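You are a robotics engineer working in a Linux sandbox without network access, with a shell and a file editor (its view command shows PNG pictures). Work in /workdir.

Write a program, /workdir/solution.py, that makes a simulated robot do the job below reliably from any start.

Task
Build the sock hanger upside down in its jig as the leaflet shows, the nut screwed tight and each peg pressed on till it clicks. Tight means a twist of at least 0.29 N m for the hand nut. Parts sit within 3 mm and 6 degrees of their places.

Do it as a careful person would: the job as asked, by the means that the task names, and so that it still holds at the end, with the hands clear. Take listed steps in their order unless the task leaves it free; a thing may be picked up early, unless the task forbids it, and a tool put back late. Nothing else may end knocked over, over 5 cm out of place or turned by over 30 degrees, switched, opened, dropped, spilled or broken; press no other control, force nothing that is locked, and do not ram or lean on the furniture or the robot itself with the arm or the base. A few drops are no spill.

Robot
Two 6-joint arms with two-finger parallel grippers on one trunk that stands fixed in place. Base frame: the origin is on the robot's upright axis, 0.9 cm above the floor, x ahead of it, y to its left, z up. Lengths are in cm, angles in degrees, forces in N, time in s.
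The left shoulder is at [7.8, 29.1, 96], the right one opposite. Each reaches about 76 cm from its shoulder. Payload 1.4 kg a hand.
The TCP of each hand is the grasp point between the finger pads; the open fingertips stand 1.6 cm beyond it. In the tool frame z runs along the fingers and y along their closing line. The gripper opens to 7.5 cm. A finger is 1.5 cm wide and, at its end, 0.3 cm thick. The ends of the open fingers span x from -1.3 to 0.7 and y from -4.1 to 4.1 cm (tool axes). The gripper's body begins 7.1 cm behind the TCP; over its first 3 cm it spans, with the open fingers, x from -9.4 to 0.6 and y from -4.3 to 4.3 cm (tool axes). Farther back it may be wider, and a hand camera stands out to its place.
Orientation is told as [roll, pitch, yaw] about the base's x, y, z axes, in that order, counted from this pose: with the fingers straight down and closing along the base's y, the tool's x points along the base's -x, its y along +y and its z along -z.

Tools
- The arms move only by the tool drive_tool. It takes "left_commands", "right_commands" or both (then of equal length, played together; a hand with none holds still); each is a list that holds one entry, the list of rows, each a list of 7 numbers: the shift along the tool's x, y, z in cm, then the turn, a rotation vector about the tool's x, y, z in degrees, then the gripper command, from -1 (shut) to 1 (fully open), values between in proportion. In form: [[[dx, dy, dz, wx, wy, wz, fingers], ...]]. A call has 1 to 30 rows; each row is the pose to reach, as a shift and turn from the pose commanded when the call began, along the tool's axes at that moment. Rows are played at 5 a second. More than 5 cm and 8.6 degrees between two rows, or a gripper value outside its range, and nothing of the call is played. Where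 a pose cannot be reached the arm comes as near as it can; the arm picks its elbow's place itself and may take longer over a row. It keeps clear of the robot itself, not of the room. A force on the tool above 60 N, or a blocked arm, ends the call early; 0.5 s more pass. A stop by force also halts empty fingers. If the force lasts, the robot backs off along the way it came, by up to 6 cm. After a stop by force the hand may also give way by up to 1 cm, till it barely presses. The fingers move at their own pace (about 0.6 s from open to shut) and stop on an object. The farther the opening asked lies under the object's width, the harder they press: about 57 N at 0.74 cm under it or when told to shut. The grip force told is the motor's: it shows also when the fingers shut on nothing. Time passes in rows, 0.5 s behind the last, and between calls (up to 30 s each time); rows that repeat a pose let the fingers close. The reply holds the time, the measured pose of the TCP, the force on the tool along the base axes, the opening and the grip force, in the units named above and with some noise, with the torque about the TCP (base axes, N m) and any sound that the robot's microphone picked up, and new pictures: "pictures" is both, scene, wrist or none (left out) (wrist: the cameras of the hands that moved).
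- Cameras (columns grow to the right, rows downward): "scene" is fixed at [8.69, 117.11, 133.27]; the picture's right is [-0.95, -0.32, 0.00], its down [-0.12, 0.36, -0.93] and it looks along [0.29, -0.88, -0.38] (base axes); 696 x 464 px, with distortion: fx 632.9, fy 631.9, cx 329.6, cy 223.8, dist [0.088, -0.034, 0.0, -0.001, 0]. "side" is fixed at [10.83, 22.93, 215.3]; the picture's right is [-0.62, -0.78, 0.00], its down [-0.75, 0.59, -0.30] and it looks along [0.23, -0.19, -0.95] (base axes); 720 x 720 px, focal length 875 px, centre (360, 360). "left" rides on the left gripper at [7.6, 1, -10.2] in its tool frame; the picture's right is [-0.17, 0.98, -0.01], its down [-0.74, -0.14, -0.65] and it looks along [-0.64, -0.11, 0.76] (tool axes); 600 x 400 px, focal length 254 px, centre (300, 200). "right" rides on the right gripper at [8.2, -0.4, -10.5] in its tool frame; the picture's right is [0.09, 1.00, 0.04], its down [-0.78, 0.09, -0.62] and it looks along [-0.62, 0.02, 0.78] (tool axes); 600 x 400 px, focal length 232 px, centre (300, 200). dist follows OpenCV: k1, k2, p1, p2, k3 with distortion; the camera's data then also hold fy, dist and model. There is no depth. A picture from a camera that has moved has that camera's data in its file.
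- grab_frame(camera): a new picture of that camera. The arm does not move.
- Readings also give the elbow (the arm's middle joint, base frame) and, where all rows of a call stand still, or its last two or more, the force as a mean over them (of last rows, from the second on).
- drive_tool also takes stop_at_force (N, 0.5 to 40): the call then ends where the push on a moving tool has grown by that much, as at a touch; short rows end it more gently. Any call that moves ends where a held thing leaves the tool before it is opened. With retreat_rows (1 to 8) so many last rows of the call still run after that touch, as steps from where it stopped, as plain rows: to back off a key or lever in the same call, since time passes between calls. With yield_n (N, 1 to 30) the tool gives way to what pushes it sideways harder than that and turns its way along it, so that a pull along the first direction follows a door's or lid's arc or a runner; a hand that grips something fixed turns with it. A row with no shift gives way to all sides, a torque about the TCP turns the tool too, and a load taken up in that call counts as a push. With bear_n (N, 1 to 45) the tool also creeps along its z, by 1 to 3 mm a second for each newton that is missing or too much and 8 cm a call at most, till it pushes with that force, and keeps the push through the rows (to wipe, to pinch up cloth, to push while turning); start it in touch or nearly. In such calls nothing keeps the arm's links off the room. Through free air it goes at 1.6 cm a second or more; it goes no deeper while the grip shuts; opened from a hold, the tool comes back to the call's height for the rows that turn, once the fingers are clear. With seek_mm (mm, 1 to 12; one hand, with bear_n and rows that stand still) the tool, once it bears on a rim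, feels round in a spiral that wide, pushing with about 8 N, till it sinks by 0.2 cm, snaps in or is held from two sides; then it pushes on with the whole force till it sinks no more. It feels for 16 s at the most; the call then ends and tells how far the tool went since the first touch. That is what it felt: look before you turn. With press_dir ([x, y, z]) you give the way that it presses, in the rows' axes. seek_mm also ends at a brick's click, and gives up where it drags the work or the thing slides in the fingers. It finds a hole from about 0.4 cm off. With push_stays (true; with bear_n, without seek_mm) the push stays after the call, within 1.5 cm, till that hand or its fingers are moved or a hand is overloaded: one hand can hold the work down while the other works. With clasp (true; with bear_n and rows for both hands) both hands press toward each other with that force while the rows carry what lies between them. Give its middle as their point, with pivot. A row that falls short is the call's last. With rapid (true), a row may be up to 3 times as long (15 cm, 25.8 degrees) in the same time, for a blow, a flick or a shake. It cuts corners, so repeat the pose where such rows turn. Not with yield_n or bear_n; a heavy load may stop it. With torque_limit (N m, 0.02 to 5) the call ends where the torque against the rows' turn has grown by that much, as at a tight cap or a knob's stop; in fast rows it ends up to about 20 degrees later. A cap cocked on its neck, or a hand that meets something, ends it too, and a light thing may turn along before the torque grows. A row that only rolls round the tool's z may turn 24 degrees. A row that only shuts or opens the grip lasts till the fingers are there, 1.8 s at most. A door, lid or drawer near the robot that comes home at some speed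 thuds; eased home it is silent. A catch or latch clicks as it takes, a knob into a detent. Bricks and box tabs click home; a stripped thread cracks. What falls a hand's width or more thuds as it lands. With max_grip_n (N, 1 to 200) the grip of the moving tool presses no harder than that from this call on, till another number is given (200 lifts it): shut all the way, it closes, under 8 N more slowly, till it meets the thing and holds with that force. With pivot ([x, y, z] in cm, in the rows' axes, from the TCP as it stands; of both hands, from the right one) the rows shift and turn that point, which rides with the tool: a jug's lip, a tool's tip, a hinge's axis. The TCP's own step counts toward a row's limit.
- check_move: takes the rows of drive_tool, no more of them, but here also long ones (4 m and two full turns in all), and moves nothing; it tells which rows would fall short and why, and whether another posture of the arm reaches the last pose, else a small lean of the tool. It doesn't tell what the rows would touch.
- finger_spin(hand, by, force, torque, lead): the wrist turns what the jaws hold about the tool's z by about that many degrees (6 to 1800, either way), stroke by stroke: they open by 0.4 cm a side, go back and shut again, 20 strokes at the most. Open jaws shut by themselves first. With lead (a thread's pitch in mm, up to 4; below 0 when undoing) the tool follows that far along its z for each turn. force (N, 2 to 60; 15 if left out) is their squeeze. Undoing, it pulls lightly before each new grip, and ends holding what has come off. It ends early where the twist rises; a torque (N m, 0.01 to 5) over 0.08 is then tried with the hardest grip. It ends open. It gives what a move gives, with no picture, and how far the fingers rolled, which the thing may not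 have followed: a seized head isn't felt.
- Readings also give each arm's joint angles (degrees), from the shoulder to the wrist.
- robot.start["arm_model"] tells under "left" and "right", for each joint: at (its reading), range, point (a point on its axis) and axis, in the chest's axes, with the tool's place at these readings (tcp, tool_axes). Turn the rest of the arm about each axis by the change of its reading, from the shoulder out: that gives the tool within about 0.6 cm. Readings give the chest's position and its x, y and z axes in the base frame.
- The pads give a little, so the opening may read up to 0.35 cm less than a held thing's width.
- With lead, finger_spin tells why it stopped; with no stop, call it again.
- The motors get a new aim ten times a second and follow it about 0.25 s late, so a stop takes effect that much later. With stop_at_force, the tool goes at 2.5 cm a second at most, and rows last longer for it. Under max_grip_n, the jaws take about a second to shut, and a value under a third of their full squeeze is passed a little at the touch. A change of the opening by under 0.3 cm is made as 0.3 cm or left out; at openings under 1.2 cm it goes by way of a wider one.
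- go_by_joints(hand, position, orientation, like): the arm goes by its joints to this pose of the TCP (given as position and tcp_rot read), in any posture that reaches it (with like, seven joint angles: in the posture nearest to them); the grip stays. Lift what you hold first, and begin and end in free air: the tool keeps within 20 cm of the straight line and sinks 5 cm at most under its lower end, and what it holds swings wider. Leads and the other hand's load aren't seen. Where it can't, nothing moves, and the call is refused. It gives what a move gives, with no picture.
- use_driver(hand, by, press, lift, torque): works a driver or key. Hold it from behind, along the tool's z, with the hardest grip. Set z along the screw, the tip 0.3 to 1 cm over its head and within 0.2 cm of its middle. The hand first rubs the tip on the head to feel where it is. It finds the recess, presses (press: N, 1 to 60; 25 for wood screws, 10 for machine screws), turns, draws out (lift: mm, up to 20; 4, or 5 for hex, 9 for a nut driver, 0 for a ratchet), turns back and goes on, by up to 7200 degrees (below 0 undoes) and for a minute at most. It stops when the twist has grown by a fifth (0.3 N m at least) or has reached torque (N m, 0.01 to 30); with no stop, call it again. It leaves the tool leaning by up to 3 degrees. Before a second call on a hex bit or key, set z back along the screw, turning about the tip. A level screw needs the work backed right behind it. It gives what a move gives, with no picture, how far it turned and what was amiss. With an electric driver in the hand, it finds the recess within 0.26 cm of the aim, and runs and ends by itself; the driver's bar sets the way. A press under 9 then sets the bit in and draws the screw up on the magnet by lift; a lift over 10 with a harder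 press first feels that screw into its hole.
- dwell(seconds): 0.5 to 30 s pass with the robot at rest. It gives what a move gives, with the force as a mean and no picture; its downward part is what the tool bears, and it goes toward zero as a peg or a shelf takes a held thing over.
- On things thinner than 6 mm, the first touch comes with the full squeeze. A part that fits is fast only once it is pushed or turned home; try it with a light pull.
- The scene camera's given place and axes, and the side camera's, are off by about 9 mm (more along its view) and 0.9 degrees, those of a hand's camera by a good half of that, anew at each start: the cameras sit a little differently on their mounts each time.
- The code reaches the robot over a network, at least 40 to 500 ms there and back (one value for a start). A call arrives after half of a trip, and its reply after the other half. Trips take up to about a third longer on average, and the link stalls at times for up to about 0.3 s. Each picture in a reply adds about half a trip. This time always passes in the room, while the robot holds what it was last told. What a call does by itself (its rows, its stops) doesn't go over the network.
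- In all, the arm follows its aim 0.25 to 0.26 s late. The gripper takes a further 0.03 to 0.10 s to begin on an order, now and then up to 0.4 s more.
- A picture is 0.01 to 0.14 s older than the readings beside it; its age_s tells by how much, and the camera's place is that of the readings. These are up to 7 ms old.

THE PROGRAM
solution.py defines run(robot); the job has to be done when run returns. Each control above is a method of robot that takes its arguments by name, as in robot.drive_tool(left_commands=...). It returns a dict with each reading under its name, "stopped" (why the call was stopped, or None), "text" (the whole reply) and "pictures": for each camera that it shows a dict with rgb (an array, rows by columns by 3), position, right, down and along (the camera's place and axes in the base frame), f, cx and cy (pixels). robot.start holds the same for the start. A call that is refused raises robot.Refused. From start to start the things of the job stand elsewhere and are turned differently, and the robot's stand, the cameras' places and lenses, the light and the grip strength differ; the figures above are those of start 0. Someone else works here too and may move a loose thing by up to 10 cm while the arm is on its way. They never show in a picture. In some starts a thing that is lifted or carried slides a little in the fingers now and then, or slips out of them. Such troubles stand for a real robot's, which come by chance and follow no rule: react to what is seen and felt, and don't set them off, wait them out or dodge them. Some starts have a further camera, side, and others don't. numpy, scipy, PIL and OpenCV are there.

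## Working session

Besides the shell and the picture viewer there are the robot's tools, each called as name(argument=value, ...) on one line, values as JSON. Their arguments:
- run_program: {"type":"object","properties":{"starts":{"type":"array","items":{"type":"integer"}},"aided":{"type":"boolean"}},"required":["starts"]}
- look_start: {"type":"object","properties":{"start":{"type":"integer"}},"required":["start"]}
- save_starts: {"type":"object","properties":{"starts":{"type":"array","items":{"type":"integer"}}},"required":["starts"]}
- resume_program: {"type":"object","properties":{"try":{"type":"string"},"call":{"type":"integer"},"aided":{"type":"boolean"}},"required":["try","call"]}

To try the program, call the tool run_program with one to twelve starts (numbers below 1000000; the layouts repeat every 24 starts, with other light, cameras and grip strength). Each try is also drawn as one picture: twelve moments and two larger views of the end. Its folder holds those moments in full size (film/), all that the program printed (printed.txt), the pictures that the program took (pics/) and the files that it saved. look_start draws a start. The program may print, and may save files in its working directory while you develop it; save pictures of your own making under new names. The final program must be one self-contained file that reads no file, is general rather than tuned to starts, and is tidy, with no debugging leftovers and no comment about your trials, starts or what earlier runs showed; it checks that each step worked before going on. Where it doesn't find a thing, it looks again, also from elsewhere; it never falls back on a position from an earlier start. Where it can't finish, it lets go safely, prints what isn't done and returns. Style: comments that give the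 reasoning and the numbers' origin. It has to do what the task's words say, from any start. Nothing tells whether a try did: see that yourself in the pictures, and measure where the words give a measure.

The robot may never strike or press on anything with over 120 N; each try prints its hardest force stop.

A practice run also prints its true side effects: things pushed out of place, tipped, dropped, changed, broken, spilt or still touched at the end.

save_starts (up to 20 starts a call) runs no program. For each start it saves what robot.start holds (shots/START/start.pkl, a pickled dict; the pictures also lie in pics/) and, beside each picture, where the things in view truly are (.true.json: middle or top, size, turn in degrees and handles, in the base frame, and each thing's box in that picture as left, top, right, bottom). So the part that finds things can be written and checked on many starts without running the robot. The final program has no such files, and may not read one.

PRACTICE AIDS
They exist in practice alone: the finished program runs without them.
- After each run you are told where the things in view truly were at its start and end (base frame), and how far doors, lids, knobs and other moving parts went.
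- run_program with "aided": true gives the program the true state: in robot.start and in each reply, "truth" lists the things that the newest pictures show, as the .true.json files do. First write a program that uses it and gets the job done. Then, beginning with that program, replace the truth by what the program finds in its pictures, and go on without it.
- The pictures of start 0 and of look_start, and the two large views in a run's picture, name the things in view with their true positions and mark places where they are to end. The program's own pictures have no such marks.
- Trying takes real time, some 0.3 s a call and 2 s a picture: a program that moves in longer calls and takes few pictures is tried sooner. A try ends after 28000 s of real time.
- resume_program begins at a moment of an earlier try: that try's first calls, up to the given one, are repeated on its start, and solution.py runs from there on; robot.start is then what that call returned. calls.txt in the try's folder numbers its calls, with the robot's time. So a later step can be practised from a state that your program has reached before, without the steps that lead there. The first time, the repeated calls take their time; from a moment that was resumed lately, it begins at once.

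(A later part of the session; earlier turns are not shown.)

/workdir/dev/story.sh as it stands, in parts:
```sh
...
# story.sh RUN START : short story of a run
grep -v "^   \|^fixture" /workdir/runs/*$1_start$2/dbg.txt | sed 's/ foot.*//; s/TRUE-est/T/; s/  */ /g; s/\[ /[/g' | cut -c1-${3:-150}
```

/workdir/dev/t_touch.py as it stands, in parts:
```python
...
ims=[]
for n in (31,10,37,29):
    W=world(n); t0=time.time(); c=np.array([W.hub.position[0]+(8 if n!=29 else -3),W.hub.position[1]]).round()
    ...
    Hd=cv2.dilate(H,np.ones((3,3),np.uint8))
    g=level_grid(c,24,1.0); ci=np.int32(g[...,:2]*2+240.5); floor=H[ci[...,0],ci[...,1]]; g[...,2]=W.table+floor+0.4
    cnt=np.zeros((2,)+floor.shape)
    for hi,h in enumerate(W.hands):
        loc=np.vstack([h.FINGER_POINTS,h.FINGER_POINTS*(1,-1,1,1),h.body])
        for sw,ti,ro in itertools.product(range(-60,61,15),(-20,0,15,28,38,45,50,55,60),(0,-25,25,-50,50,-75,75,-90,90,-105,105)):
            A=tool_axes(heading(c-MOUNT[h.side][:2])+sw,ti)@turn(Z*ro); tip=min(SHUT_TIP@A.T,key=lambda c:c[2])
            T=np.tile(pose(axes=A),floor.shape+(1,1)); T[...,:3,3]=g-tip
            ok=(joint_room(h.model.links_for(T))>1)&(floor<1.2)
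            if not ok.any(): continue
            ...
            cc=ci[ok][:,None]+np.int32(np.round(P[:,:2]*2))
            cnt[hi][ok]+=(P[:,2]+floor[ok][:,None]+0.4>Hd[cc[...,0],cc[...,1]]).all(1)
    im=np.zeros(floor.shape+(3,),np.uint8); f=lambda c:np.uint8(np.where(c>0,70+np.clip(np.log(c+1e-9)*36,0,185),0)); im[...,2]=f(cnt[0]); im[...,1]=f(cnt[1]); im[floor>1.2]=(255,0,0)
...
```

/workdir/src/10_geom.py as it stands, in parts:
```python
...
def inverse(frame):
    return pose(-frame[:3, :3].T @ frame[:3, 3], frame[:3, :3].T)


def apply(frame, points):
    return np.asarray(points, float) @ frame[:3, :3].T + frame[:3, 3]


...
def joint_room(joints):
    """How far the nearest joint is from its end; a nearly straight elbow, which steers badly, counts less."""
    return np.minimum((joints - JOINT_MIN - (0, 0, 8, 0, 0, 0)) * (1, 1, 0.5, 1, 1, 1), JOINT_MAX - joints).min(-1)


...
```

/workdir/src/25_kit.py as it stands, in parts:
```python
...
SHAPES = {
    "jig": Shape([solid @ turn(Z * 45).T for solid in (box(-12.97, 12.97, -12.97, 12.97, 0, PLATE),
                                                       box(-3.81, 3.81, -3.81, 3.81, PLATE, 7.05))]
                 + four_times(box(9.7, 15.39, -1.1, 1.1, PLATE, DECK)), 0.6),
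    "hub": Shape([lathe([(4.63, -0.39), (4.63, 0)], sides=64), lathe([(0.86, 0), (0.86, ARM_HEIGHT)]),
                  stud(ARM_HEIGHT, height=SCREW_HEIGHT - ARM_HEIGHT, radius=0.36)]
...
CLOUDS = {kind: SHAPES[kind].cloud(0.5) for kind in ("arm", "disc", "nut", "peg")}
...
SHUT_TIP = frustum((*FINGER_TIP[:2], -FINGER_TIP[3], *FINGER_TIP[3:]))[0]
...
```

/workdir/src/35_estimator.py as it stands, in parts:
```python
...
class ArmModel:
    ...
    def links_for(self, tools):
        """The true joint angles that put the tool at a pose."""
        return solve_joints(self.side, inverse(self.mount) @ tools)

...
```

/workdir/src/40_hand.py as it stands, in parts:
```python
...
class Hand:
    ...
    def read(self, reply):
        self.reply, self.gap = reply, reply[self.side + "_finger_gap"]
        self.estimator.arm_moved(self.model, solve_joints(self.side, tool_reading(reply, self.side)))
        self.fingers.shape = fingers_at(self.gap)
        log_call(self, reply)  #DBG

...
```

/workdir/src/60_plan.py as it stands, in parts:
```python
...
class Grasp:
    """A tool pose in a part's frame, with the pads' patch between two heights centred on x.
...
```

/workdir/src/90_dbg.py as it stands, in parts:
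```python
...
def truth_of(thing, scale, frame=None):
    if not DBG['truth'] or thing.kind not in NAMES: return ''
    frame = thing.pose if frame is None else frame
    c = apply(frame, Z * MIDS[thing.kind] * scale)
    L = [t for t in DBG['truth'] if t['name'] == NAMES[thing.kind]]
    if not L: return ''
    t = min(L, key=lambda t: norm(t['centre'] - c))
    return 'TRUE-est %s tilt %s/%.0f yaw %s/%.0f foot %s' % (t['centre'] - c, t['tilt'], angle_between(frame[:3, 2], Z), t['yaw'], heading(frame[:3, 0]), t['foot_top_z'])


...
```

```bash
cd /workdir; for s in 31 10 24 37; do echo == $s; grep -v "^   [^ ]\|^     \|^fixture\|STOCK\|SAVED" runs/023_start$s/dbg.txt | sed 's/ foot.*//; s/TRUE-est/T/; s/  */ /g; s/\[ /[/g' | cut -c1-170; done
```

```text
== 31
CLEAR? orange [74.13 10.15 74.53] None None
RAKE orange [74.12 10.15 74.93] cost 63.6 left tip [-0.8 -0.19 0.69] shift [-6.06 3.5 0. ] [-12. 79. -43. 4. -3. -98.]
 RAKED T [-5.78 3.44 0.13] tilt 0/1 yaw 14.0/1
CLEAR? orange [68.45 12.71 74.66] None None
RAKE orange [68.45 12.71 75.06] cost 43.2 left tip [0.39 -1.14 0.66] shift [-3.5 6.06 0. ] [-11. 72. -40. 23. -2. -97.]
 RAKED T [-4.21 5.47 -0.02] tilt 0/1 yaw 15.0/0
CLEAR? yellow [69.46 -5.48 75.59] None 34.3
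PICK peg yellow right (0.8, -0.55, 0, 44) (40, -30) [69.46 -5.48 75.59] cost 34.3 relay
 scoop err [-0.45 0.07 0. ]
 scoop err [-0.7 0.05 -0.87]
 at grasp err [0. 0. 0.] T [-0.31 0.74 0.09] tilt 93/93 yaw 16.0/13
 gap 0.0
SETBACK the fingers have missed the peg
CLEAR? yellow [69.45 -5.58 75.56] None 36.0
PICK peg yellow right (0.8, -0.55, 0, 44) (40, -30) [69.45 -5.58 75.56] cost 36.0 relay
SETBACK the peg is not where it was
CLEAR? yellow [70.3 -3.56 75.59] None None
RAKE yellow [72.68 -4.73 75.51] cost 62.8 right tip [2.08 -3.12 0.02] shift [-4.25 7.36 0. ] [19. 82. -52. 11. 11. -84.]
 RAKED T [-0.67 1.8 -0.02] tilt 93/92 yaw -52.0/179
CLEAR? yellow [70.99 -1.04 75.61] None None
RAKE yellow [72.57 -3.17 75.52] cost 65.2 right tip [0.26 -0.04 1.07] shift [-3.5 6.06 0. ] [18. 82. -53. 11. 27. -70.]
 RAKED T [-3.16 4.94 0.01] tilt 93/93 yaw -54.0/126
CLEAR? yellow [68.36 3.64 75.61] None None
RAKE yellow [69.9 1.48 75.46] cost 61.6 right tip [0.42 0.64 1.14] shift [-2.6 -1.5 0. ] [23. 81. -52. 10. 28. -70.]
 RAKED T [-2.88 -0.66 0.03] tilt 93/93 yaw -57.0/123
== 10
CLEAR? yellow [42.2 3.94 76.21] 21.5 11.0
PICK peg yellow left (2.85, -0.47, 0, 48) (0, 0) [42.2 3.94 76.21] cost 11.0 relay
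 at grasp err [0.01 -0.06 0.09] T [0.4 -0.36 0.06] tilt 93/93 yaw -45.0/158
 lifted gap 1.02 T [0.34 -0.39 0.04] tilt 92/93 yaw -33.0/138
 laid True T [0.63 -0.43 0.13] tilt 93/93 yaw 30.0/-135
CLEAR? yellow [60.27 8.34 76.2 ] None 30.6
PICK peg yellow left (3.7, -0.42, 0, 44) (50, -30) [60.27 8.34 76.2 ] cost 30.6 relay
 scoop err [-0.13 0.18 -0.35]
 scoop err [0.04 0.19 -0.73]
 at grasp err [0. 0. 0.] T [0.06 -0.56 0.19] tilt 91/92 yaw -176.0/80
 gap 0.0
SETBACK the left arm stopped: out of reach
CLEAR? yellow [60.02 8.23 76.21] None 37.7
PICK peg yellow left (3.7, -0.42, 0, 44) (50, -30) [60.02 8.23 76.21] cost 37.7 relay
SETBACK the hand does not get over the peg
CLEAR? yellow [58.55 7.64 75.95] None None
RAKE yellow [58.69 5.07 75.85] cost 61.0 left tip [0.41 -0.82 0.85] shift [0. 4. 0.] [-21. 68. -42. 40. -26. 44.]
 RAKED T [0.12 0.12 0.29] tilt 93/92 yaw -71.0/101
CLEAR? yellow [57.77 7.78 76.1 ] None None
CLEAR? blue [58.5 -11.86 75.28] 19.7 14.0
PICK peg blue right (2.85, -0.47, 0, 44) (0, 0) [58.5 -11.86 75.28] cost 14.0 relay
 at grasp err [-0.04 0.07 0.07] T [0.25 -0.18 0.12] tilt 93/92 yaw 83.0/123
 lifted gap 1.02 T [0.29 -0.27 -0.09] tilt 92/92 yaw 103.0/-77
 laid True T [0.36 -0.23 0.07] tilt 93/93 yaw 90.0/-101
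CLEAR? yellow [57.58 7.85 76.04] None None
RAKE yellow [58.48 5.44 75.97] cost 54.5 left tip [0.67 -0.75 0.79] shift [-3.5 6.06 0. ] [-20. 67. -41. 40. -26. 44.]
 RAKED T [-1.81 2.54 0.22] tilt 93/91 yaw -72.0/-22
CLEAR? yellow [55.59 10.53 76.15] None None
== 24
CLEAR? yellow [37.29 -6.34 74.2 ] 18.2 11.3
PICK peg yellow left (0.8, -0.55, 0, 12) (0, 0) [37.29 -6.34 74.2 ] cost 11.3 relay
 at grasp err [-0.05 0.02 -0.05] T [0.35 0. -0.23] tilt 71/72 yaw -171.0/5
 lifted gap 1.54 T [0.31 -0.01 -0.29] tilt 70/68 yaw -175.0/-16
 laid True T [0.5 0.2 -0.15] tilt 93/93 yaw -91.0/130
CLEAR? yellow [61.03 13.3 75.49] None None
RAKE yellow [58.8 11.94 75.15] cost 57.7 left tip [0.65 0.02 0.97] shift [-1.5 -2.6 0. ] [-19. 66. -40. 46. -10. 53.]
 RAKED T [0.3 -0.13 -0.34] tilt 93/98 yaw -152.0/-12
CLEAR? yellow [61.14 12.97 74.97] None None
RAKE yellow [58.8 11.74 74.87] cost 54.0 left tip [1.35 0.63 1.17] shift [6.06 3.5 0. ] [-23. 60. -22. 23. 19. -5.]
 RAKED T [1.32 -1.48 -0.06] tilt 93/92 yaw 28.0/-6
CLEAR? yellow [62.26 11.52 74.97] None None
RAKE yellow [59.92 10.28 74.86] cost 49.9 left tip [1.35 0.36 1.18] shift [6.06 3.5 0. ] [-21. 58. -17. 15. 1. 23.]
 RAKED T [-0.91 1.26 -0.05] tilt 93/93 yaw 74.0/-8
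CLEAR? yellow [59.78 14.17 74.68] None None
CLEAR? blue [59.67 3.59 75.05] None None
RAKE blue [59.87 6.22 74.84] cost 50.4 left tip [0.99 0.68 0.9 ] shift [3.5 6.06 0. ] [-19. 65. -32. 27. -19. 29.]
 RAKED T [0.16 -0.34 -0.05] tilt 93/94 yaw 93.0/-87
CLEAR? yellow [59.74 13.92 74.68] None None
CLEAR? blue [46.63 -5.29 74.97] 23.3 21.4
PICK peg blue right (2.6, 0.15, 0, 44) (10, 15) [46.63 -5.29 74.97] cost 21.4 relay
SETBACK the hand does not get over the peg
CLEAR? yellow [59.73 13.95 74.66] None None
CLEAR? blue [46.53 -5.29 74.93] 25.5 22.7
PICK peg blue right (2.6, 0.15, 0, 24) (0, 15) [46.53 -5.29 74.93] cost 22.7 relay
 scoop err [0.03 -0.26 -0.52]
 scoop err [0.07 -0.26 -0.66]
 at grasp err [0. 0. 0.] T [0.25 -0.27 -0.02] tilt 92/92 yaw -5.0/171
 lifted gap 1.07 T [0.18 -0.29 -0.04] tilt 91/90 yaw -26.0/151
 laid True T [0.13 -0.05 -0.08] tilt 93/93 yaw 90.0/-109
== 37
CLEAR? yellow [44.33 -20.49 75.39] 8.0 11.8
CLEAR? red [63.61 2.79 75.23] 27.7 14.0
PICK peg red left (0.8, -0.55, 0, 48) (10, 0) [63.61 2.79 75.23] cost 14.0 relay
 scoop err [-0.23 0.21 -0.32]
 scoop err [-0.36 0.16 -0.41]
 at grasp err [0. 0. 0.] T [0.81 -0.07 0.15] tilt 93/94 yaw 33.0/-147
 lifted gap 1.62 T [0.74 -0.1 0.26] tilt 92/99 yaw 40.0/132
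 laid True T [0.75 -0.23 0.01] tilt 93/94 yaw 30.0/29
CLEAR? yellow [44.3 -20.49 75.44] 8.1 11.5
```

```bash
cd /workdir; grep "rake\|RAKE\|settle" runs/023_start24/dbg.txt | cut -c1-160 | sed -n 3,30p; echo; grep -A28 "^PICK peg yellow" runs/023_start31/dbg.txt | grep -v "review\|jig wood" | cut -c1-160 | head -24; grep -A32 "cost 30.6 relay" runs/023_start10/dbg.txt | grep -v "review\|jig wood" | cut -c1-260 | tail -16
```

```text
   . t122.6 l move<settle [43.83 37.83 75.2 ] lag [-0.2  0.7  0.9 -1.9 -1.1  0.5] F [2.6, 1.5, 3.4] gap 1.53  
RAKE yellow [58.8  11.94 75.15] cost 57.7 left tip [0.65 0.02 0.97] shift [-1.5 -2.6  0. ] [-19.  66. -40.  46. -10.  53.]
   . t169.1 l travel<rake [58.94 12.37 81.03] lag [ 0.2  1.8  0.5 -1.4 -0.7  0.7] F [-2.8, -0.3, 2.8] gap 0.0  
   . t170.6 l move<settle [58.91 12.36 78.48] lag [ 0.4  1.7  0.7 -1.8 -1.1  0.8] F [0.1, -0.7, 2.6] gap 0.0  
   . t175.4 l rake<make_ready [58.44 10.2  81.78] lag [-0.3 -2.8  1.2  0.6 -1.1  0.5] F [4.0, -1.5, -2.8] gap 0.0  
  RAKED TRUE-est [ 0.3  -0.13 -0.34] tilt 93/98 yaw -152.0/-12 foot [73.9, 75.8] yaw before -148.6392784259922
RAKE yellow [58.8  11.74 74.87] cost 54.0 left tip [1.35 0.63 1.17] shift [6.06 3.5  0.  ] [-23.  60. -22.  23.  19.  -5.]
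   . t216.4 l travel<rake [59.08 12.13 80.67] lag [-0.1  1.9  0.3 -1.5  1.  -0.4] F [0.2, 0.8, 3.5] gap 0.0  
   . t217.9 l move<settle [59.13 12.25 78.1 ] lag [-0.3  1.4  1.  -2.2  1.1 -0.6] F [0.3, 0.4, 2.3] gap 0.0  
   . t222.9 l rake<make_ready [65.94 15.51 81.54] lag [ 0.2 -2.9  1.   1.2  1.1  0.7] F [8.9, -2.3, -2.5] gap 0.0  
  RAKED TRUE-est [ 1.32 -1.48 -0.06] tilt 93/92 yaw 28.0/-6 foot [73.9, 75.8] yaw before -152.13918727538723
RAKE yellow [59.92 10.28 74.86] cost 49.9 left tip [1.35 0.36 1.18] shift [6.06 3.5  0.  ] [-21.  58. -17.  15.   1.  23.]
   . t259.9 l travel<rake [60.26 11.02 80.46] lag [-0.2  1.4  0.7 -1.7  0.7 -0.5] F [1.0, 0.4, 3.3] gap 0.0  
   . t261.5 l move<settle [60.39 11.08 78.12] lag [-0.4  1.4  1.1 -2.2  1.1 -0.8] F [-1.5, 0.5, 4.2] gap 0.0  
   . t266.6 l rake<make_ready [66.77 14.2  81.19] lag [ 0.3 -2.7  0.1  1.1  1.   0.8] F [1.0, -1.0, -4.8] gap 0.0  
  RAKED TRUE-est [-0.91  1.26 -0.05] tilt 93/93 yaw 74.0/-8 foot [73.9, 75.8] yaw before -151.92380654027798
RAKE blue [59.87  6.22 74.84] cost 50.4 left tip [0.99 0.68 0.9 ] shift [3.5  6.06 0.  ] [-19.  65. -32.  27. -19.  29.]
   . t346.4 l travel<rake [60.3   7.75 80.21] lag [ 0.1  1.3  0.8 -1.7 -0.7  0.5] F [2.1, -0.6, 2.5] gap 0.0  
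   . t348.1 l move<settle [60.37  7.73 77.85] lag [ 0.3  0.9  1.9 -2.5 -1.   0.5] F [-0.5, -0.9, 4.9] gap 0.0  
   . t353.1 l rake<make_ready [64.03 13.48 80.83] lag [ 0.3 -3.3  1.2  0.4 -0.9  0.6] F [-0.9, -0.8, -4.6] gap 0.0  
  RAKED TRUE-est [ 0.16 -0.34 -0.05] tilt 93/94 yaw 93.0/-87 foot [73.9, 75.8] yaw before 87.37103802030477
   . t488.3 r move<settle [36.13 -3.94 75.21] lag [ 0.3  1.2 -1.  -1.  -1.2  0.9] F [-5.6, -5.4, 3.9] gap 1.06  

PICK peg yellow right (0.8, -0.55, 0, 44) (40, -30) [69.46 -5.48 75.59] cost 34.3 relay
   . t138.3 l travel<travel [ 15.54  47.27 102.39] lag [ 0.7 -0.8  0.6  1.5  0.9  1.5] F [4.6, 2.9, 4.2] gap 0.0  
   . t139.2 l rest<travel<pick [ 15.58  47.3  102.39] lag [ 0.2 -0.   0.   0.1 -0.1 -0.4] F [0.3, 2.1, 2.6] gap 0.0  
   . t143.9 r travel<pick [ 65.89 -25.92  93.6 ] lag [-0.2  1.4 -0.8 -2.4  1.  -1.6] F [-15.1, -1.9, -3.3] gap 5.56  
   . t146.7 r travel<pick [69.32 -5.22 81.19] lag [-0.3  2.   0.8 -1.6  0.3 -0.6] F [0.1, 0.4, 3.8] gap 5.56  
      v210 fingers dark sup 0.91 out 493 shown 0.61 sur 0.9 [-0.02  0.02  0.01 -0.   -0.02 -0.04 -0.  ]
      v210 peg yellow sup 0.89 out 170 shown 1.00 sur 1.0 [ 0.16 -0.03  0.06  1.9   0.41 -0.5   0.  ]
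      v210 disc orange sup 0.85 out 16 shown 0.17 sur 0.8 [ 0.11 -0.06 -0.03  0.11 -0.05  0.03  0.  ]
      v210 disc orange sup 0.70 out 16 shown 0.17 sur 0.1 [ 0.    0.   -0.    0.03 -0.01  0.08 -0.  ]
   . t148.1 r move<pick [69.49 -5.49 79.51] lag [-0.4  2.6 -0.3 -1.6 -1.  -1.1] F [1.2, 0.7, 2.8] gap 5.56  
      v211 peg yellow sup 0.90 out 174 shown 1.00 sur 4.1 [-0.26 -0.19 -0.47  0.08  0.68  0.58 -0.  ]
   . t149.9 r scoop<pick [69.1  -5.56 77.59] lag [-0.4  4.2  0.7  1.8  1.3  0.7] F [-3.9, -0.6, 7.0] gap 5.54  
    scoop err [-0.45  0.07  0.  ]
   . t151.2 r grip<scoop<pick [69.03 -5.59 77.3 ] lag [-0.3  3.9  0.8  1.7  1.2  0.7] F [-4.3, -1.6, 7.7] gap 4.51  
   . t152.5 r grip<scoop<pick [68.93 -5.6  76.95] lag [-0.4  3.6  1.   1.6  1.1  0.7] F [-10.2, -3.8, 8.8] gap 3.29  
   . t153.8 r grip<scoop<pick [68.85 -5.59 76.71] lag [-0.4  3.4  0.9  1.7  0.9  0.7] F [-5.5, -1.5, 7.9] gap 2.08  
    scoop err [-0.7   0.05 -0.87]
    at grasp err [0. 0. 0.] TRUE-est [-0.31  0.74  0.09] tilt 93/93 yaw 16.0/13 foot [74.6, 76.5]
   . t155.1 r grip<shut<scoop [68.75 -5.71 76.24] lag [-0.3  3.   0.9  1.7  1.1  0.7] F [-2.7, -1.4, 6.7] gap 0.0  
  gap 0.0
   . t156.4 r grip<shut<scoop [69.66 -6.1  76.86] lag [0.2 3.  0.9 3.9 1.4 0.7] F [-1.9, -2.1, 6.3] gap 2.89  
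SETBACK the fingers have missed the peg
   . t157.5 r relax<recover<run [69.79 -6.21 77.08] lag [ 0.1  0.2 -0.8  0.5  0.1  0.1] F [15.0, 5.2, -0.3] gap 2.89  
   . t159.7 r grip<recover<run [70.2  -6.5  77.34] lag [ 0.3  0.1 -0.6  1.3  0.6  0.3] F [-0.6, -0.6, -0.1] gap 4.19  
   . t129.1 l grip<scoop<pick [59.42  5.55 77.85] lag [-0.2  2.9  0.5  0.4  1.5  0.6] F [-1.4, 1.0, 4.3] gap 4.5  
   . t130.4 l grip<scoop<pick [59.48  5.54 77.87] lag [-0.3  2.7  0.8  0.2  1.5  0.5] F [-0.5, 0.6, 6.4] gap 3.3  
   . t131.8 l grip<scoop<pick [59.46  5.55 77.84] lag [-0.3  2.7  0.7  0.3  1.6  0.5] F [-10.9, 1.6, 5.2] gap 2.1  
    scoop err [ 0.04  0.19 -0.73]
    at grasp err [0. 0. 0.] TRUE-est [ 0.06 -0.56  0.19] tilt 91/92 yaw -176.0/80 foot [75.3, 77.2]
   . t133.2 l grip<shut<scoop [59.56  5.5  77.49] lag [-0.2  2.4  0.5  1.2  1.4  0.4] F [-11.1, 1.7, 4.9] gap 0.0  
  gap 0.0
   . t134.8 l grip<shut<scoop [59.64  5.48 77.63] lag [-0.2  2.5  0.6  1.2  1.5  0.5] F [6.6, -1.1, 0.9] gap 2.91  ["left hand out of reach, approached as far as the arm can: row 1 (row 1: the arm can't take that pose from this posture; short by 0.0 cm and 4.0
SETBACK the left arm stopped: out of reach
   . t135.7 l resync<relax<recover<run [59.63  5.49 77.62] lag [-0.  0. -0. -0.  0. -0.] F [-2.2, 1.3, -0.3] gap 2.91  
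   . t136.6 l relax<recover<run [59.66  5.49 77.65] lag [ 0.  -0.3 -0.1  0.  -0.   0.1] F [2.8, -1.1, -0.2] gap 2.91  
   . t138.0 l grip<recover<run [59.54  5.3  77.89] lag [-0.  -0.4  0.3 -0.5  1.1  0.2] F [7.6, -0.5, -0.3] gap 4.17  
   . t139.3 l move<recover [59.86  5.22 81.89] lag [-0.  -2.3 -0.4  1.3  0.3  0.1] F [1.5, -0.6, -3.6] gap 4.2  
SAVED ready1 clock 139.3
CLEAR? yellow [60.02  8.23 76.21] None 37.7
PICK peg yellow left (3.7, -0.42, 0, 44) (50, -30) [60.02  8.23 76.21] cost 37.7 relay
```

```bash
cd /workdir && sed -i 's/for n in (31,10,37,29)/for n in (31,10,24,6)/; s/floor+0.4/floor+1.35/; s/\[:,None\]+0.4>/[:,None]+1.35>/' dev/t_touch.py && python dev/t_touch.py
```

```text
31 10.788637399673462
10 10.670592069625854
24 11.323005199432373
6 11.900339841842651
```

View /workdir/pics/m.png

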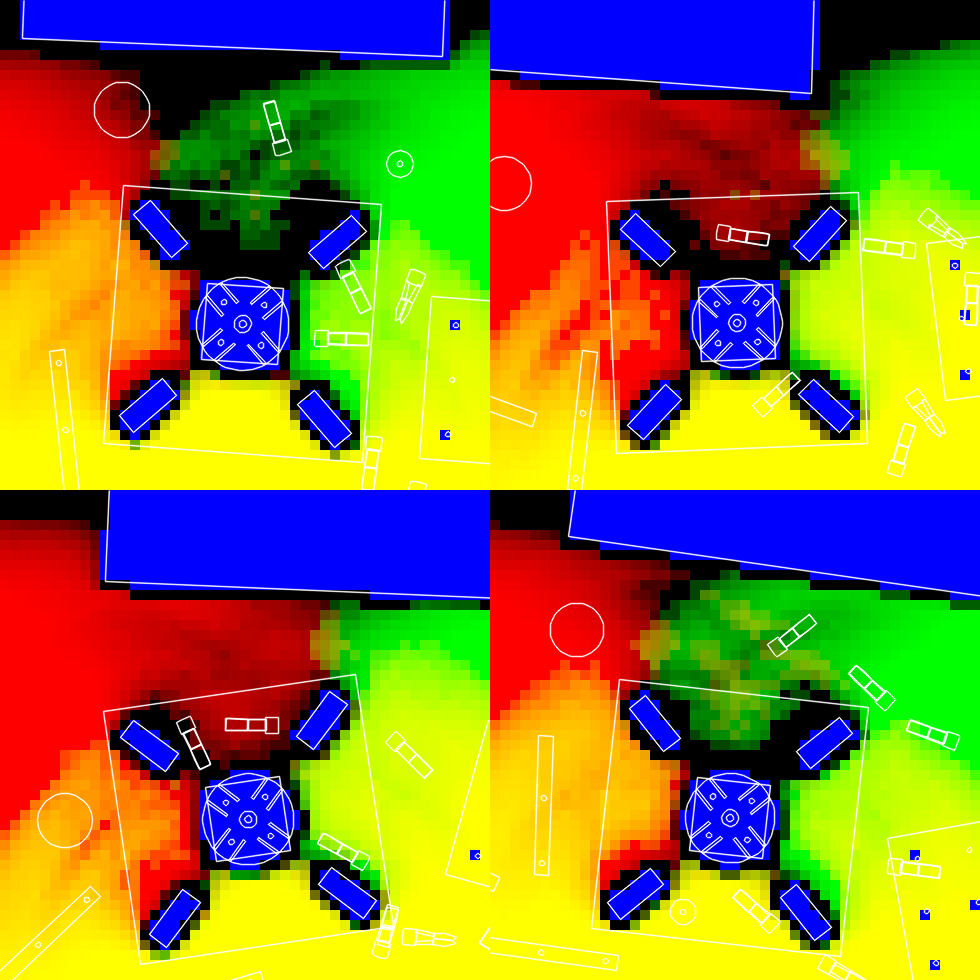

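```bash
cd /workdir && python - <<'EOF'
s=open('dev/t_touch.py').read()
s=s.replace('floor+1.35','floor+0.4').replace('+1.35>','+0.4>')
s=s.replace("loc=np.vstack([h.FINGER_POINTS,h.FINGER_POINTS*(1,-1,1,1),h.body])","fr=inverse(Grasp(-4.2,0.22,1.07,0,44,1.5,0).tool); F=h.FINGER_POINTS+(0,.75,0,0); cl=apply(fr,CLOUDS['arm'][::3]); loc=np.vstack([F,F*(1,-1,1,1),h.body])+(0,0,0,2); loc=np.vstack([loc,np.c_[cl,np.full(len(cl),.2)]]); SHUT_TIP=apply(fr,[c for c in SHAPES['arm'].corners[0] if c[0]>0])")
s=s.replace("(joint_room(h.model.links_for(T))>1)","(joint_room(h.model.links_for(T))>8)").replace("(-20,0,15,28,38,45,50,55,60)","(0,15,30,45,60,75)")
open('dev/t_stick.py','w').write(s)
EOF
python dev/t_stick.py
```

```text
31 7.3779685497283936
10 7.9815733432769775
24 7.599368095397949
6 7.402784824371338
```

View /workdir/pics/m.png

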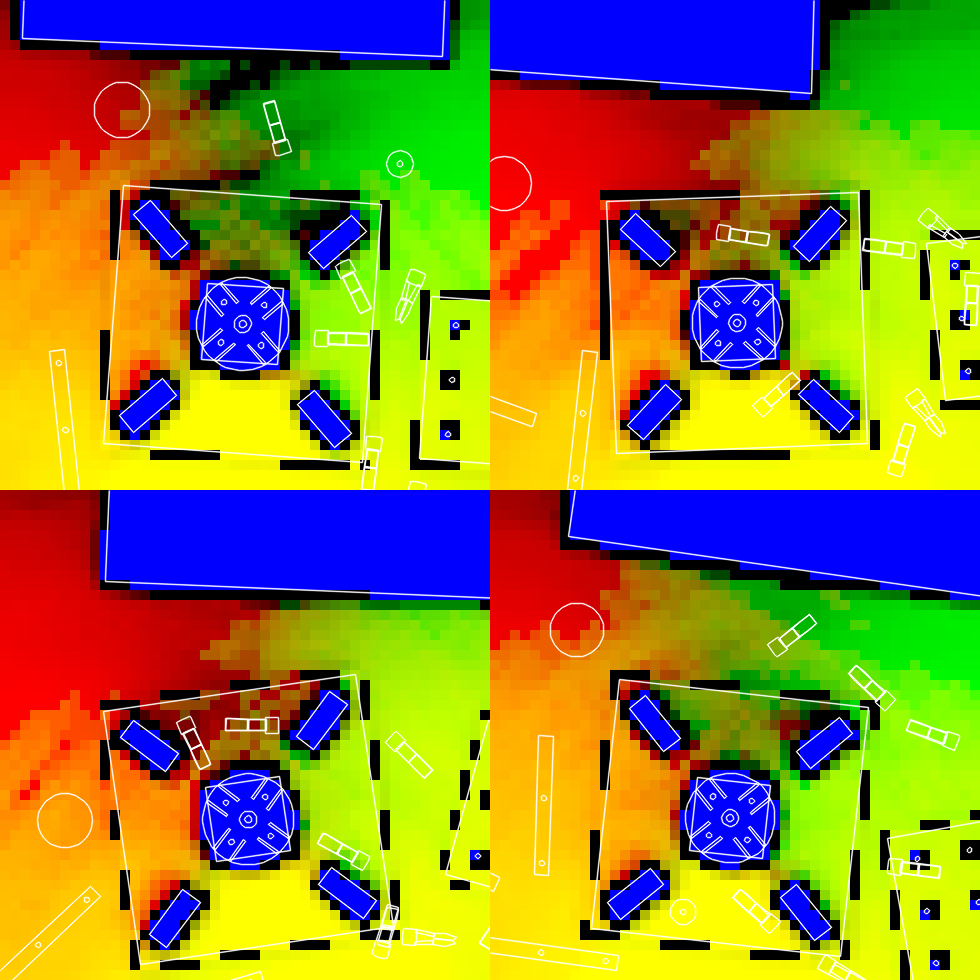

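```bash
cd /workdir && wc -l src/*.py && cat src/10_geom.py src/20_shape.py src/25_kit.py
```

```text
   144 src/10_geom.py
   105 src/20_shape.py
    61 src/25_kit.py
   269 src/30_vision.py
   180 src/35_estimator.py
   269 src/40_hand.py
   143 src/50_cell.py
   359 src/55_find.py
   286 src/60_plan.py
   253 src/65_handling.py
    95 src/68_fasten.py
   185 src/70_job.py
   100 src/90_dbg.py
  2449 total
import collections
import contextlib
import functools
import itertools
import math

import cv2
import numpy as np
from scipy import ndimage
from scipy.spatial.transform import Rotation

cv2.setNumThreads(1)

# ---------------------------------------------------------------------------
# Geometry. Lengths are in cm and angles in degrees; poses are 4 x 4 matrices.
# ---------------------------------------------------------------------------

X, Y, Z = np.eye(3)
RAD = math.pi / 180
DOWN = np.diag([-1.0, 1.0, -1.0])  # the tool's axes with the fingers straight down


def turn(vector):
    """The rotation matrix of a rotation vector."""
    return cv2.Rodrigues(np.asarray(vector, float) * RAD)[0]


def turn_of(matrix):
    """The rotation vector of a rotation matrix."""
    return Rotation.from_matrix(matrix).as_rotvec(degrees=True)


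def pose(position=(0, 0, 0), axes=np.eye(3)):
    out = np.eye(4)
    out[:3, :3], out[:3, 3] = axes, position
    return out


def inverse(frame):
    return pose(-frame[:3, :3].T @ frame[:3, 3], frame[:3, :3].T)


def apply(frame, points):
    return np.asarray(points, float) @ frame[:3, :3].T + frame[:3, 3]


def nudged(frame, shift, spin=(0, 0, 0)):
    """A pose shifted, and turned about its own origin, along the outer axes."""
    return pose(frame[:3, 3] + shift, turn(spin) @ frame[:3, :3])


def norm(vector):
    return np.linalg.norm(vector, axis=-1)


def unit(vector):
    return vector / (norm(vector)[..., None] + 1e-12)


def cross_matrix(v):
    return np.array([[0, -v[2], v[1]], [v[2], 0, -v[0]], [-v[1], v[0], 0]])


def heading(vector):
    return math.atan2(vector[1], vector[0]) / RAD


def angle_between(a, b):
    return math.acos(np.clip(unit(a) @ unit(b), -1, 1)) / RAD


def swing(a, b):
    """The smallest rotation vector that lays direction a on direction b."""
    return unit(np.cross(a, b)) * angle_between(a, b)


def ramp(value, zero, one):
    return np.clip((value - zero) / (one - zero), 0, 1)


# ---------------------------------------------------------------------------
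# The arms' kinematics. The link lengths are those of robot.start["arm_model"].
# Joints are counted alike for both arms: all zero with the upper arm upright
# and the forearm and the fingers pointing ahead.
# ---------------------------------------------------------------------------

MOUNT = {"left": np.array([6.0, 30.0, 96.0]), "right": np.array([6.0, -30.0, 96.0])}
SHOULDER, UPPER_ARM, FOREARM, WRIST = 2.0, 26.4, np.array([24.5, 0.0, 6.0]), 7.4
MAX_SPAN = 51.2  # from the shoulder to the wrist's first joint
WRIST_TO_TCP = np.array([4.4, 0.0, 16.63])
TOOL_AT_ZERO = np.array([[0, 0, 1.0], [0, 1, 0], [-1, 0, 0]])
JOINT_MIN = np.array([-140.0, -88, -64, -88, -88, -118])  # the elbow's is 12 degrees short of straight
JOINT_MAX = np.array([140.0, 118, 85, 88, 88, 118])


def chain(side, joints):
    """The TCP's pose, and a point on and the direction of each joint's axis."""
    yaw = turn(Z * joints[0])
    shoulder = MOUNT[side] + yaw[:, 0] * SHOULDER
    link = yaw @ turn(Y * joints[1])
    elbow = shoulder + link[:, 2] * UPPER_ARM
    link = link @ turn(Y * joints[2])
    cuff = elbow + link @ FOREARM
    pitch = link @ turn(Y * joints[3])
    wrist = cuff + pitch[:, 0] * WRIST
    link = pitch @ turn(Z * joints[4])
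    tool = link @ turn(X * joints[5]) @ TOOL_AT_ZERO
    points = np.array([MOUNT[side], shoulder, elbow, cuff, wrist, wrist])
    axes = np.array([Z, yaw[:, 1], yaw[:, 1], yaw[:, 1], pitch[:, 2], link[:, 0]])
    return pose(wrist + tool @ WRIST_TO_TCP, tool), points, axes


def jacobian(side, joints, point):
    """Shift of a point that rides with the tool, and the tool's turn, per degree of each joint."""
    _, points, axes = chain(side, joints)
    return np.vstack([np.cross(axes, point - points).T * RAD, axes.T])


def solve_joints(side, tools):
    """Closed-form inverse kinematics, elbow up, for one pose or many. Out of reach, it falls short."""
    axes = tools[..., :3, :3]
    x, y, z = np.moveaxis(tools[..., :3, 3] - axes @ WRIST_TO_TCP - MOUNT[side], -1, 0)
    yaw = np.arctan2(y, x)
    first, second, third = np.moveaxis(axes @ TOOL_AT_ZERO.T, (-2, -1), (0, 1))
    ahead, aside = np.cos(yaw) * first + np.sin(yaw) * second, np.cos(yaw) * second - np.sin(yaw) * first
    pitch = np.arctan2(-third[0], ahead[0])
    out, up = np.hypot(x, y) - SHOULDER - WRIST * np.cos(pitch), z + WRIST * np.sin(pitch)
    upper, fore, span = UPPER_ARM, norm(FOREARM), np.minimum(np.hypot(out, up), MAX_SPAN)
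    shoulder = np.arctan2(out, up) - np.arccos(np.clip((upper**2 + span**2 - fore**2) / (2 * upper * span), -1, 1))
    elbow = np.arcsin(np.clip((upper**2 + fore**2 - span**2) / (2 * upper * fore), -1, 1)) + math.asin(FOREARM[2] / fore)
    return np.stack([yaw, shoulder, elbow, pitch - shoulder - elbow,
                     np.arcsin(np.clip(aside[0], -1, 1)), np.arctan2(-aside[2], aside[1])], -1) / RAD


def joint_room(joints):
    """How far the nearest joint is from its end; a nearly straight elbow, which steers badly, counts less."""
    return np.minimum((joints - JOINT_MIN - (0, 0, 8, 0, 0, 0)) * (1, 1, 0.5, 1, 1, 1), JOINT_MAX - joints).min(-1)


def tool_axes(yaw, tilt):
    """Fingers closing level, leaning out by tilt (camera side down) toward the heading yaw."""
    return turn(Z * yaw) @ turn(-Y * tilt) @ DOWN


# ---------------------------------------------------------------------------
# Shapes: every thing is a union of convex solids. The same solids give the
# edges to fit in pictures, what hides what, and the room the hands must keep.
# ---------------------------------------------------------------------------

def circle(radius, z, x=0.0, y=0.0, sides=24):
    angles = np.arange(sides) * 2 * math.pi / sides
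    return np.stack([x + radius * np.cos(angles), y + radius * np.sin(angles), np.full(sides, z)], 1)


def lathe(profile, x=0.0, y=0.0, sides=24):
    """A solid of revolution, as a stack of rings, from (radius, height) pairs."""
    return np.array([circle(radius, z, x, y, sides) for radius, z in profile])


def frustum(*levels):
    """A stack of rectangles, each given as (x0, x1, y0, y1, z)."""
    return np.array([[(x0, y0, z), (x1, y0, z), (x1, y1, z), (x0, y1, z)] for x0, x1, y0, y1, z in levels], float)


def box(x0, x1, y0, y1, z0, z1):
    return frustum((x0, x1, y0, y1, z0), (x0, x1, y0, y1, z1))


def slab(outline, half_width):
    """An outline in the x-z plane, drawn out along y."""
    return np.array([[(x, y, z) for x, z in outline] for y in (-half_width, half_width)], float)


def four_times(solid, first=0):
    return [solid @ turn(Z * (first + 90 * k)).T for k in range(4)]


class Shape:
    """Convex solids, with points sampled along their edges and along the rims of holes."""

    def __init__(self, solids, step, rims=()):
        self.corners = [solid.reshape(-1, 3) for solid in solids]
        self.centres = np.array([corners.mean(0) for corners in self.corners])
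        self.radii = np.array([norm(c - m).max() for c, m in zip(self.corners, self.centres)])
        every = np.vstack(self.corners)
        self.middle = (every.min(0) + every.max(0)) / 2
        self.radius = norm(every - self.middle).max()
        self.planes = []
        edges = []  # start, end and the normals of the two faces
        for rings, centre in zip(solids, self.centres):
            onward = np.roll(rings, -1, 1)
            sides = unit(np.cross(onward[1:] - rings[:-1], rings[1:] - onward[:-1]))
            sides *= np.sign(((rings[:-1] - centre) * sides).sum(-1))[..., None]
            caps = unit(np.cross(rings[[0, -1]], onward[[0, -1]]).sum(1))
            caps *= np.sign(((rings[[0, -1], 0] - centre) * caps).sum(-1))[:, None]
            normals = np.vstack([sides.reshape(-1, 3), caps])
            self.planes.append((normals, (rings.reshape(-1, 3) @ normals.T).max(0)))
            tiers = np.concatenate([caps[0] + 0 * sides[:1], sides, caps[1] + 0 * sides[:1]])
            edges.append(np.stack([rings, onward, tiers[:-1], tiers[1:]], 2).reshape(-1, 4, 3))
            edges.append(np.stack([rings[:-1], rings[1:], sides, np.roll(sides, 1, 1)], 2).reshape(-1, 4, 3))
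        for rim in rims:
            edges.append(np.stack([rim, np.roll(rim, -1, 0), Z + 0 * rim, Z + 0 * rim], 1))
        edges = np.vstack(edges)
        lengths = norm(edges[:, 1] - edges[:, 0])
        counts = np.ceil(lengths / step + 0.01).astype(int)
        along = np.concatenate([(np.arange(n) + 0.5) / n for n in counts])[:, None]
        start, end, self.face_a, self.face_b = np.repeat(edges, counts, 0).transpose(1, 0, 2)
        self.points = start + along * (end - start)
        self.tangents = unit(end - start)
        self.lengths = np.repeat(lengths / counts, counts)
        bend = (self.face_a * self.face_b).sum(1)
        self.is_rim = bend > 0.99999
        self.is_sharp = bend < 0.6  # flatter folds show only as an outline
        for normals, limits in self.planes:  # and seams between solids don't show at all
            for probes in (self.points + k * (self.face_a - self.face_b) for k in (0.02, -0.02)):
                self.is_sharp &= (probes @ normals.T - limits).max(1) > 0

    def hides(self, eye, points):
        """Which points lie behind the shape as seen from eye (all in the shape's frame)."""
        hidden = np.zeros(len(points), bool)
        reach = norm(points - eye)
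        rays = (points - eye) / reach[:, None]
        offsets = self.centres - eye
        near = (offsets**2).sum(1) - (rays @ offsets.T)**2 < self.radii**2
        for k in np.flatnonzero(near.any(0)):
            normals, limits = self.planes[k]
            chosen = np.flatnonzero(near[:, k] & ~hidden)
            rate = rays[chosen] @ normals.T + 1e-12
            at = (limits - normals @ eye - 0.004) / rate
            enter = np.where(rate < 0, at, 0).max(1, initial=0)
            leave = np.where(rate > 0, at, np.inf).min(1, initial=np.inf)
            hidden[chosen] = (enter < leave) & (enter < reach[chosen])
        return hidden

    def distances(self, points, within):
        """How far points are from the shape, never overrated; within at the most."""
        out = np.full(len(points), float(within))
        near = norm(points[:, None] - self.centres) - self.radii < within
        for k in np.flatnonzero(near.any(0)):
            normals, limits = self.planes[k]
            out[near[:, k]] = np.minimum(out[near[:, k]], (points[near[:, k]] @ normals.T - limits).max(1))
        return out

    def cloud(self, step):
        """The corners and edges, thinned to about one point a step."""
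        points = np.vstack(self.corners + [self.points])
        return points[np.unique(np.round(points / step), axis=0, return_index=True)[1]]


# ---------------------------------------------------------------------------
# The kit. Its dimensions were measured in close pictures from many sides, at
# the size at which a hanger arm is 14.4 cm long; the estimator finds the size
# of the kit at hand. Each part has its origin in the middle of its foot and z
# upward, as it will sit in the hanger.
# ---------------------------------------------------------------------------

PLATE = 0.8  # thickness of the jig's base and of the pin board
DECK = 7.6  # height of the jig's posts and of the hub's plate, on which the arms lie
PIN_RADIUS, PIN_HEIGHT, SCREW_HEIGHT = 2.86, 1.05, 3.1  # on the hub
ARM_HALF_WIDTH, ARM_HEIGHT, ARM_HOLE, ARM_STUDS = 0.75, 1.07, -6.065, {"yellow": -0.765, "blue": 5.98}
DISC_RADIUS, DISC_HEIGHT = 2.76, 0.8
NUT_RADIUS, NUT_HEIGHT = 1.31, 1.54
PEG_RADIUS, PEG_LENGTH = 0.805, 5.33
STUD_RADIUS, STUD_HEIGHT = 0.27, 0.91
LEAFLET_LEAN = 29
TABLE_GUESS = 74.0  # a usual table; it only starts the search, and the cameras find the true height


def stud(foot, x=0.0, y=0.0, height=STUD_HEIGHT, radius=STUD_RADIUS):
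    return lathe([(radius, foot), (radius, foot + height)], x, y, 12)


PEG_JAW = ([(0.46, 1.27), (0.74, 1.27), (0.57, 3.08), (0.21, 3.08)],
           [(0, 3.08), (0.57, 3.08), (0.635, 4.2), (0.32, PEG_LENGTH), (0, 4.98)])
SHAPES = {
    "jig": Shape([solid @ turn(Z * 45).T for solid in (box(-12.97, 12.97, -12.97, 12.97, 0, PLATE),
                                                       box(-3.81, 3.81, -3.81, 3.81, PLATE, 7.05))]
                 + four_times(box(9.7, 15.39, -1.1, 1.1, PLATE, DECK)), 0.6),
    "hub": Shape([lathe([(4.63, -0.39), (4.63, 0)], sides=64), lathe([(0.86, 0), (0.86, ARM_HEIGHT)]),
                  stud(ARM_HEIGHT, height=SCREW_HEIGHT - ARM_HEIGHT, radius=0.36)]
                 + four_times(stud(0, PIN_RADIUS, height=PIN_HEIGHT))
                 + four_times(box(1.95, 4.42, 0.845, 1.1, 0, 0.62)) + four_times(box(1.95, 4.42, -1.1, -0.845, 0, 0.62)),
                 0.27),
    "board": Shape([box(-8.15, 8.15, -8.15, 8.15, 0, PLATE)]
                   + [stud(PLATE, x, y, 0.7, 0.245) for x in (-5.48, 0, 5.48) for y in (-5.48, 0, 5.48)], 0.47),
    "leaflet": Shape([box(0, 0.3, -21, 21, 0, 30) @ turn(Y * LEAFLET_LEAN).T], 1.0),
    "arm": Shape([box(-7.2, 7.2, -ARM_HALF_WIDTH, ARM_HALF_WIDTH, 0, ARM_HEIGHT)]
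                 + [stud(ARM_HEIGHT, x) for x in ARM_STUDS.values()], 0.27, [circle(0.34, ARM_HEIGHT, ARM_HOLE, sides=12)]),
    "disc": Shape([lathe([(DISC_RADIUS, 0), (DISC_RADIUS, DISC_HEIGHT)], sides=48)], 0.27,
                  [circle(0.41, DISC_HEIGHT, sides=12)]),
    "nut": Shape([lathe([(NUT_RADIUS, 0), (NUT_RADIUS, 1.3), (1.17, NUT_HEIGHT)]), stud(NUT_HEIGHT)], 0.19),
    "peg": Shape([lathe([(PEG_RADIUS, 0), (PEG_RADIUS, 1.27)])]
                 + [slab([(side * x, z) for x, z in outline], 0.578) for side in (1, -1) for outline in PEG_JAW], 0.17),
}
CLOUDS = {kind: SHAPES[kind].cloud(0.5) for kind in ("arm", "disc", "nut", "peg")}

# The robot's own shapes, measured the same way. A finger's origin lies on its pad, level with the TCP.
FINGER_TIP, FINGER_WAIST = (-0.7, 0.54, 0, 0.283, 1.58), (-2.93, 0.535, 0.066, 0.75, -1.06)
FINGER_ROOT, FINGER_END = (-5.9, 0.595, 0.329, 2.337, -4.975), (-5.9, 0.595, 0.37, 2.52, -6.2)
SHUT_TIP = frustum((*FINGER_TIP[:2], -FINGER_TIP[3], *FINGER_TIP[3:]))[0]
PALM = Shape([box(-9.4, 0.7, -7, 7, -9, -5.7)], 5)  # as far as it hides things from its camera
SHELF = Shape([box(-9, 15, -42.5, 42.5, 79, 87.5), lathe([(5, 87), (5, 150)])], 5)  # the arms stand on it


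@functools.lru_cache(64)
def fingers_at(gap):
    solids = frustum(FINGER_TIP, FINGER_WAIST), frustum(FINGER_WAIST, FINGER_ROOT, FINGER_END)
    return Shape([(solid + Y * gap / 2) * (1, side, 1) for side in (1, -1) for solid in solids], 0.27)
```

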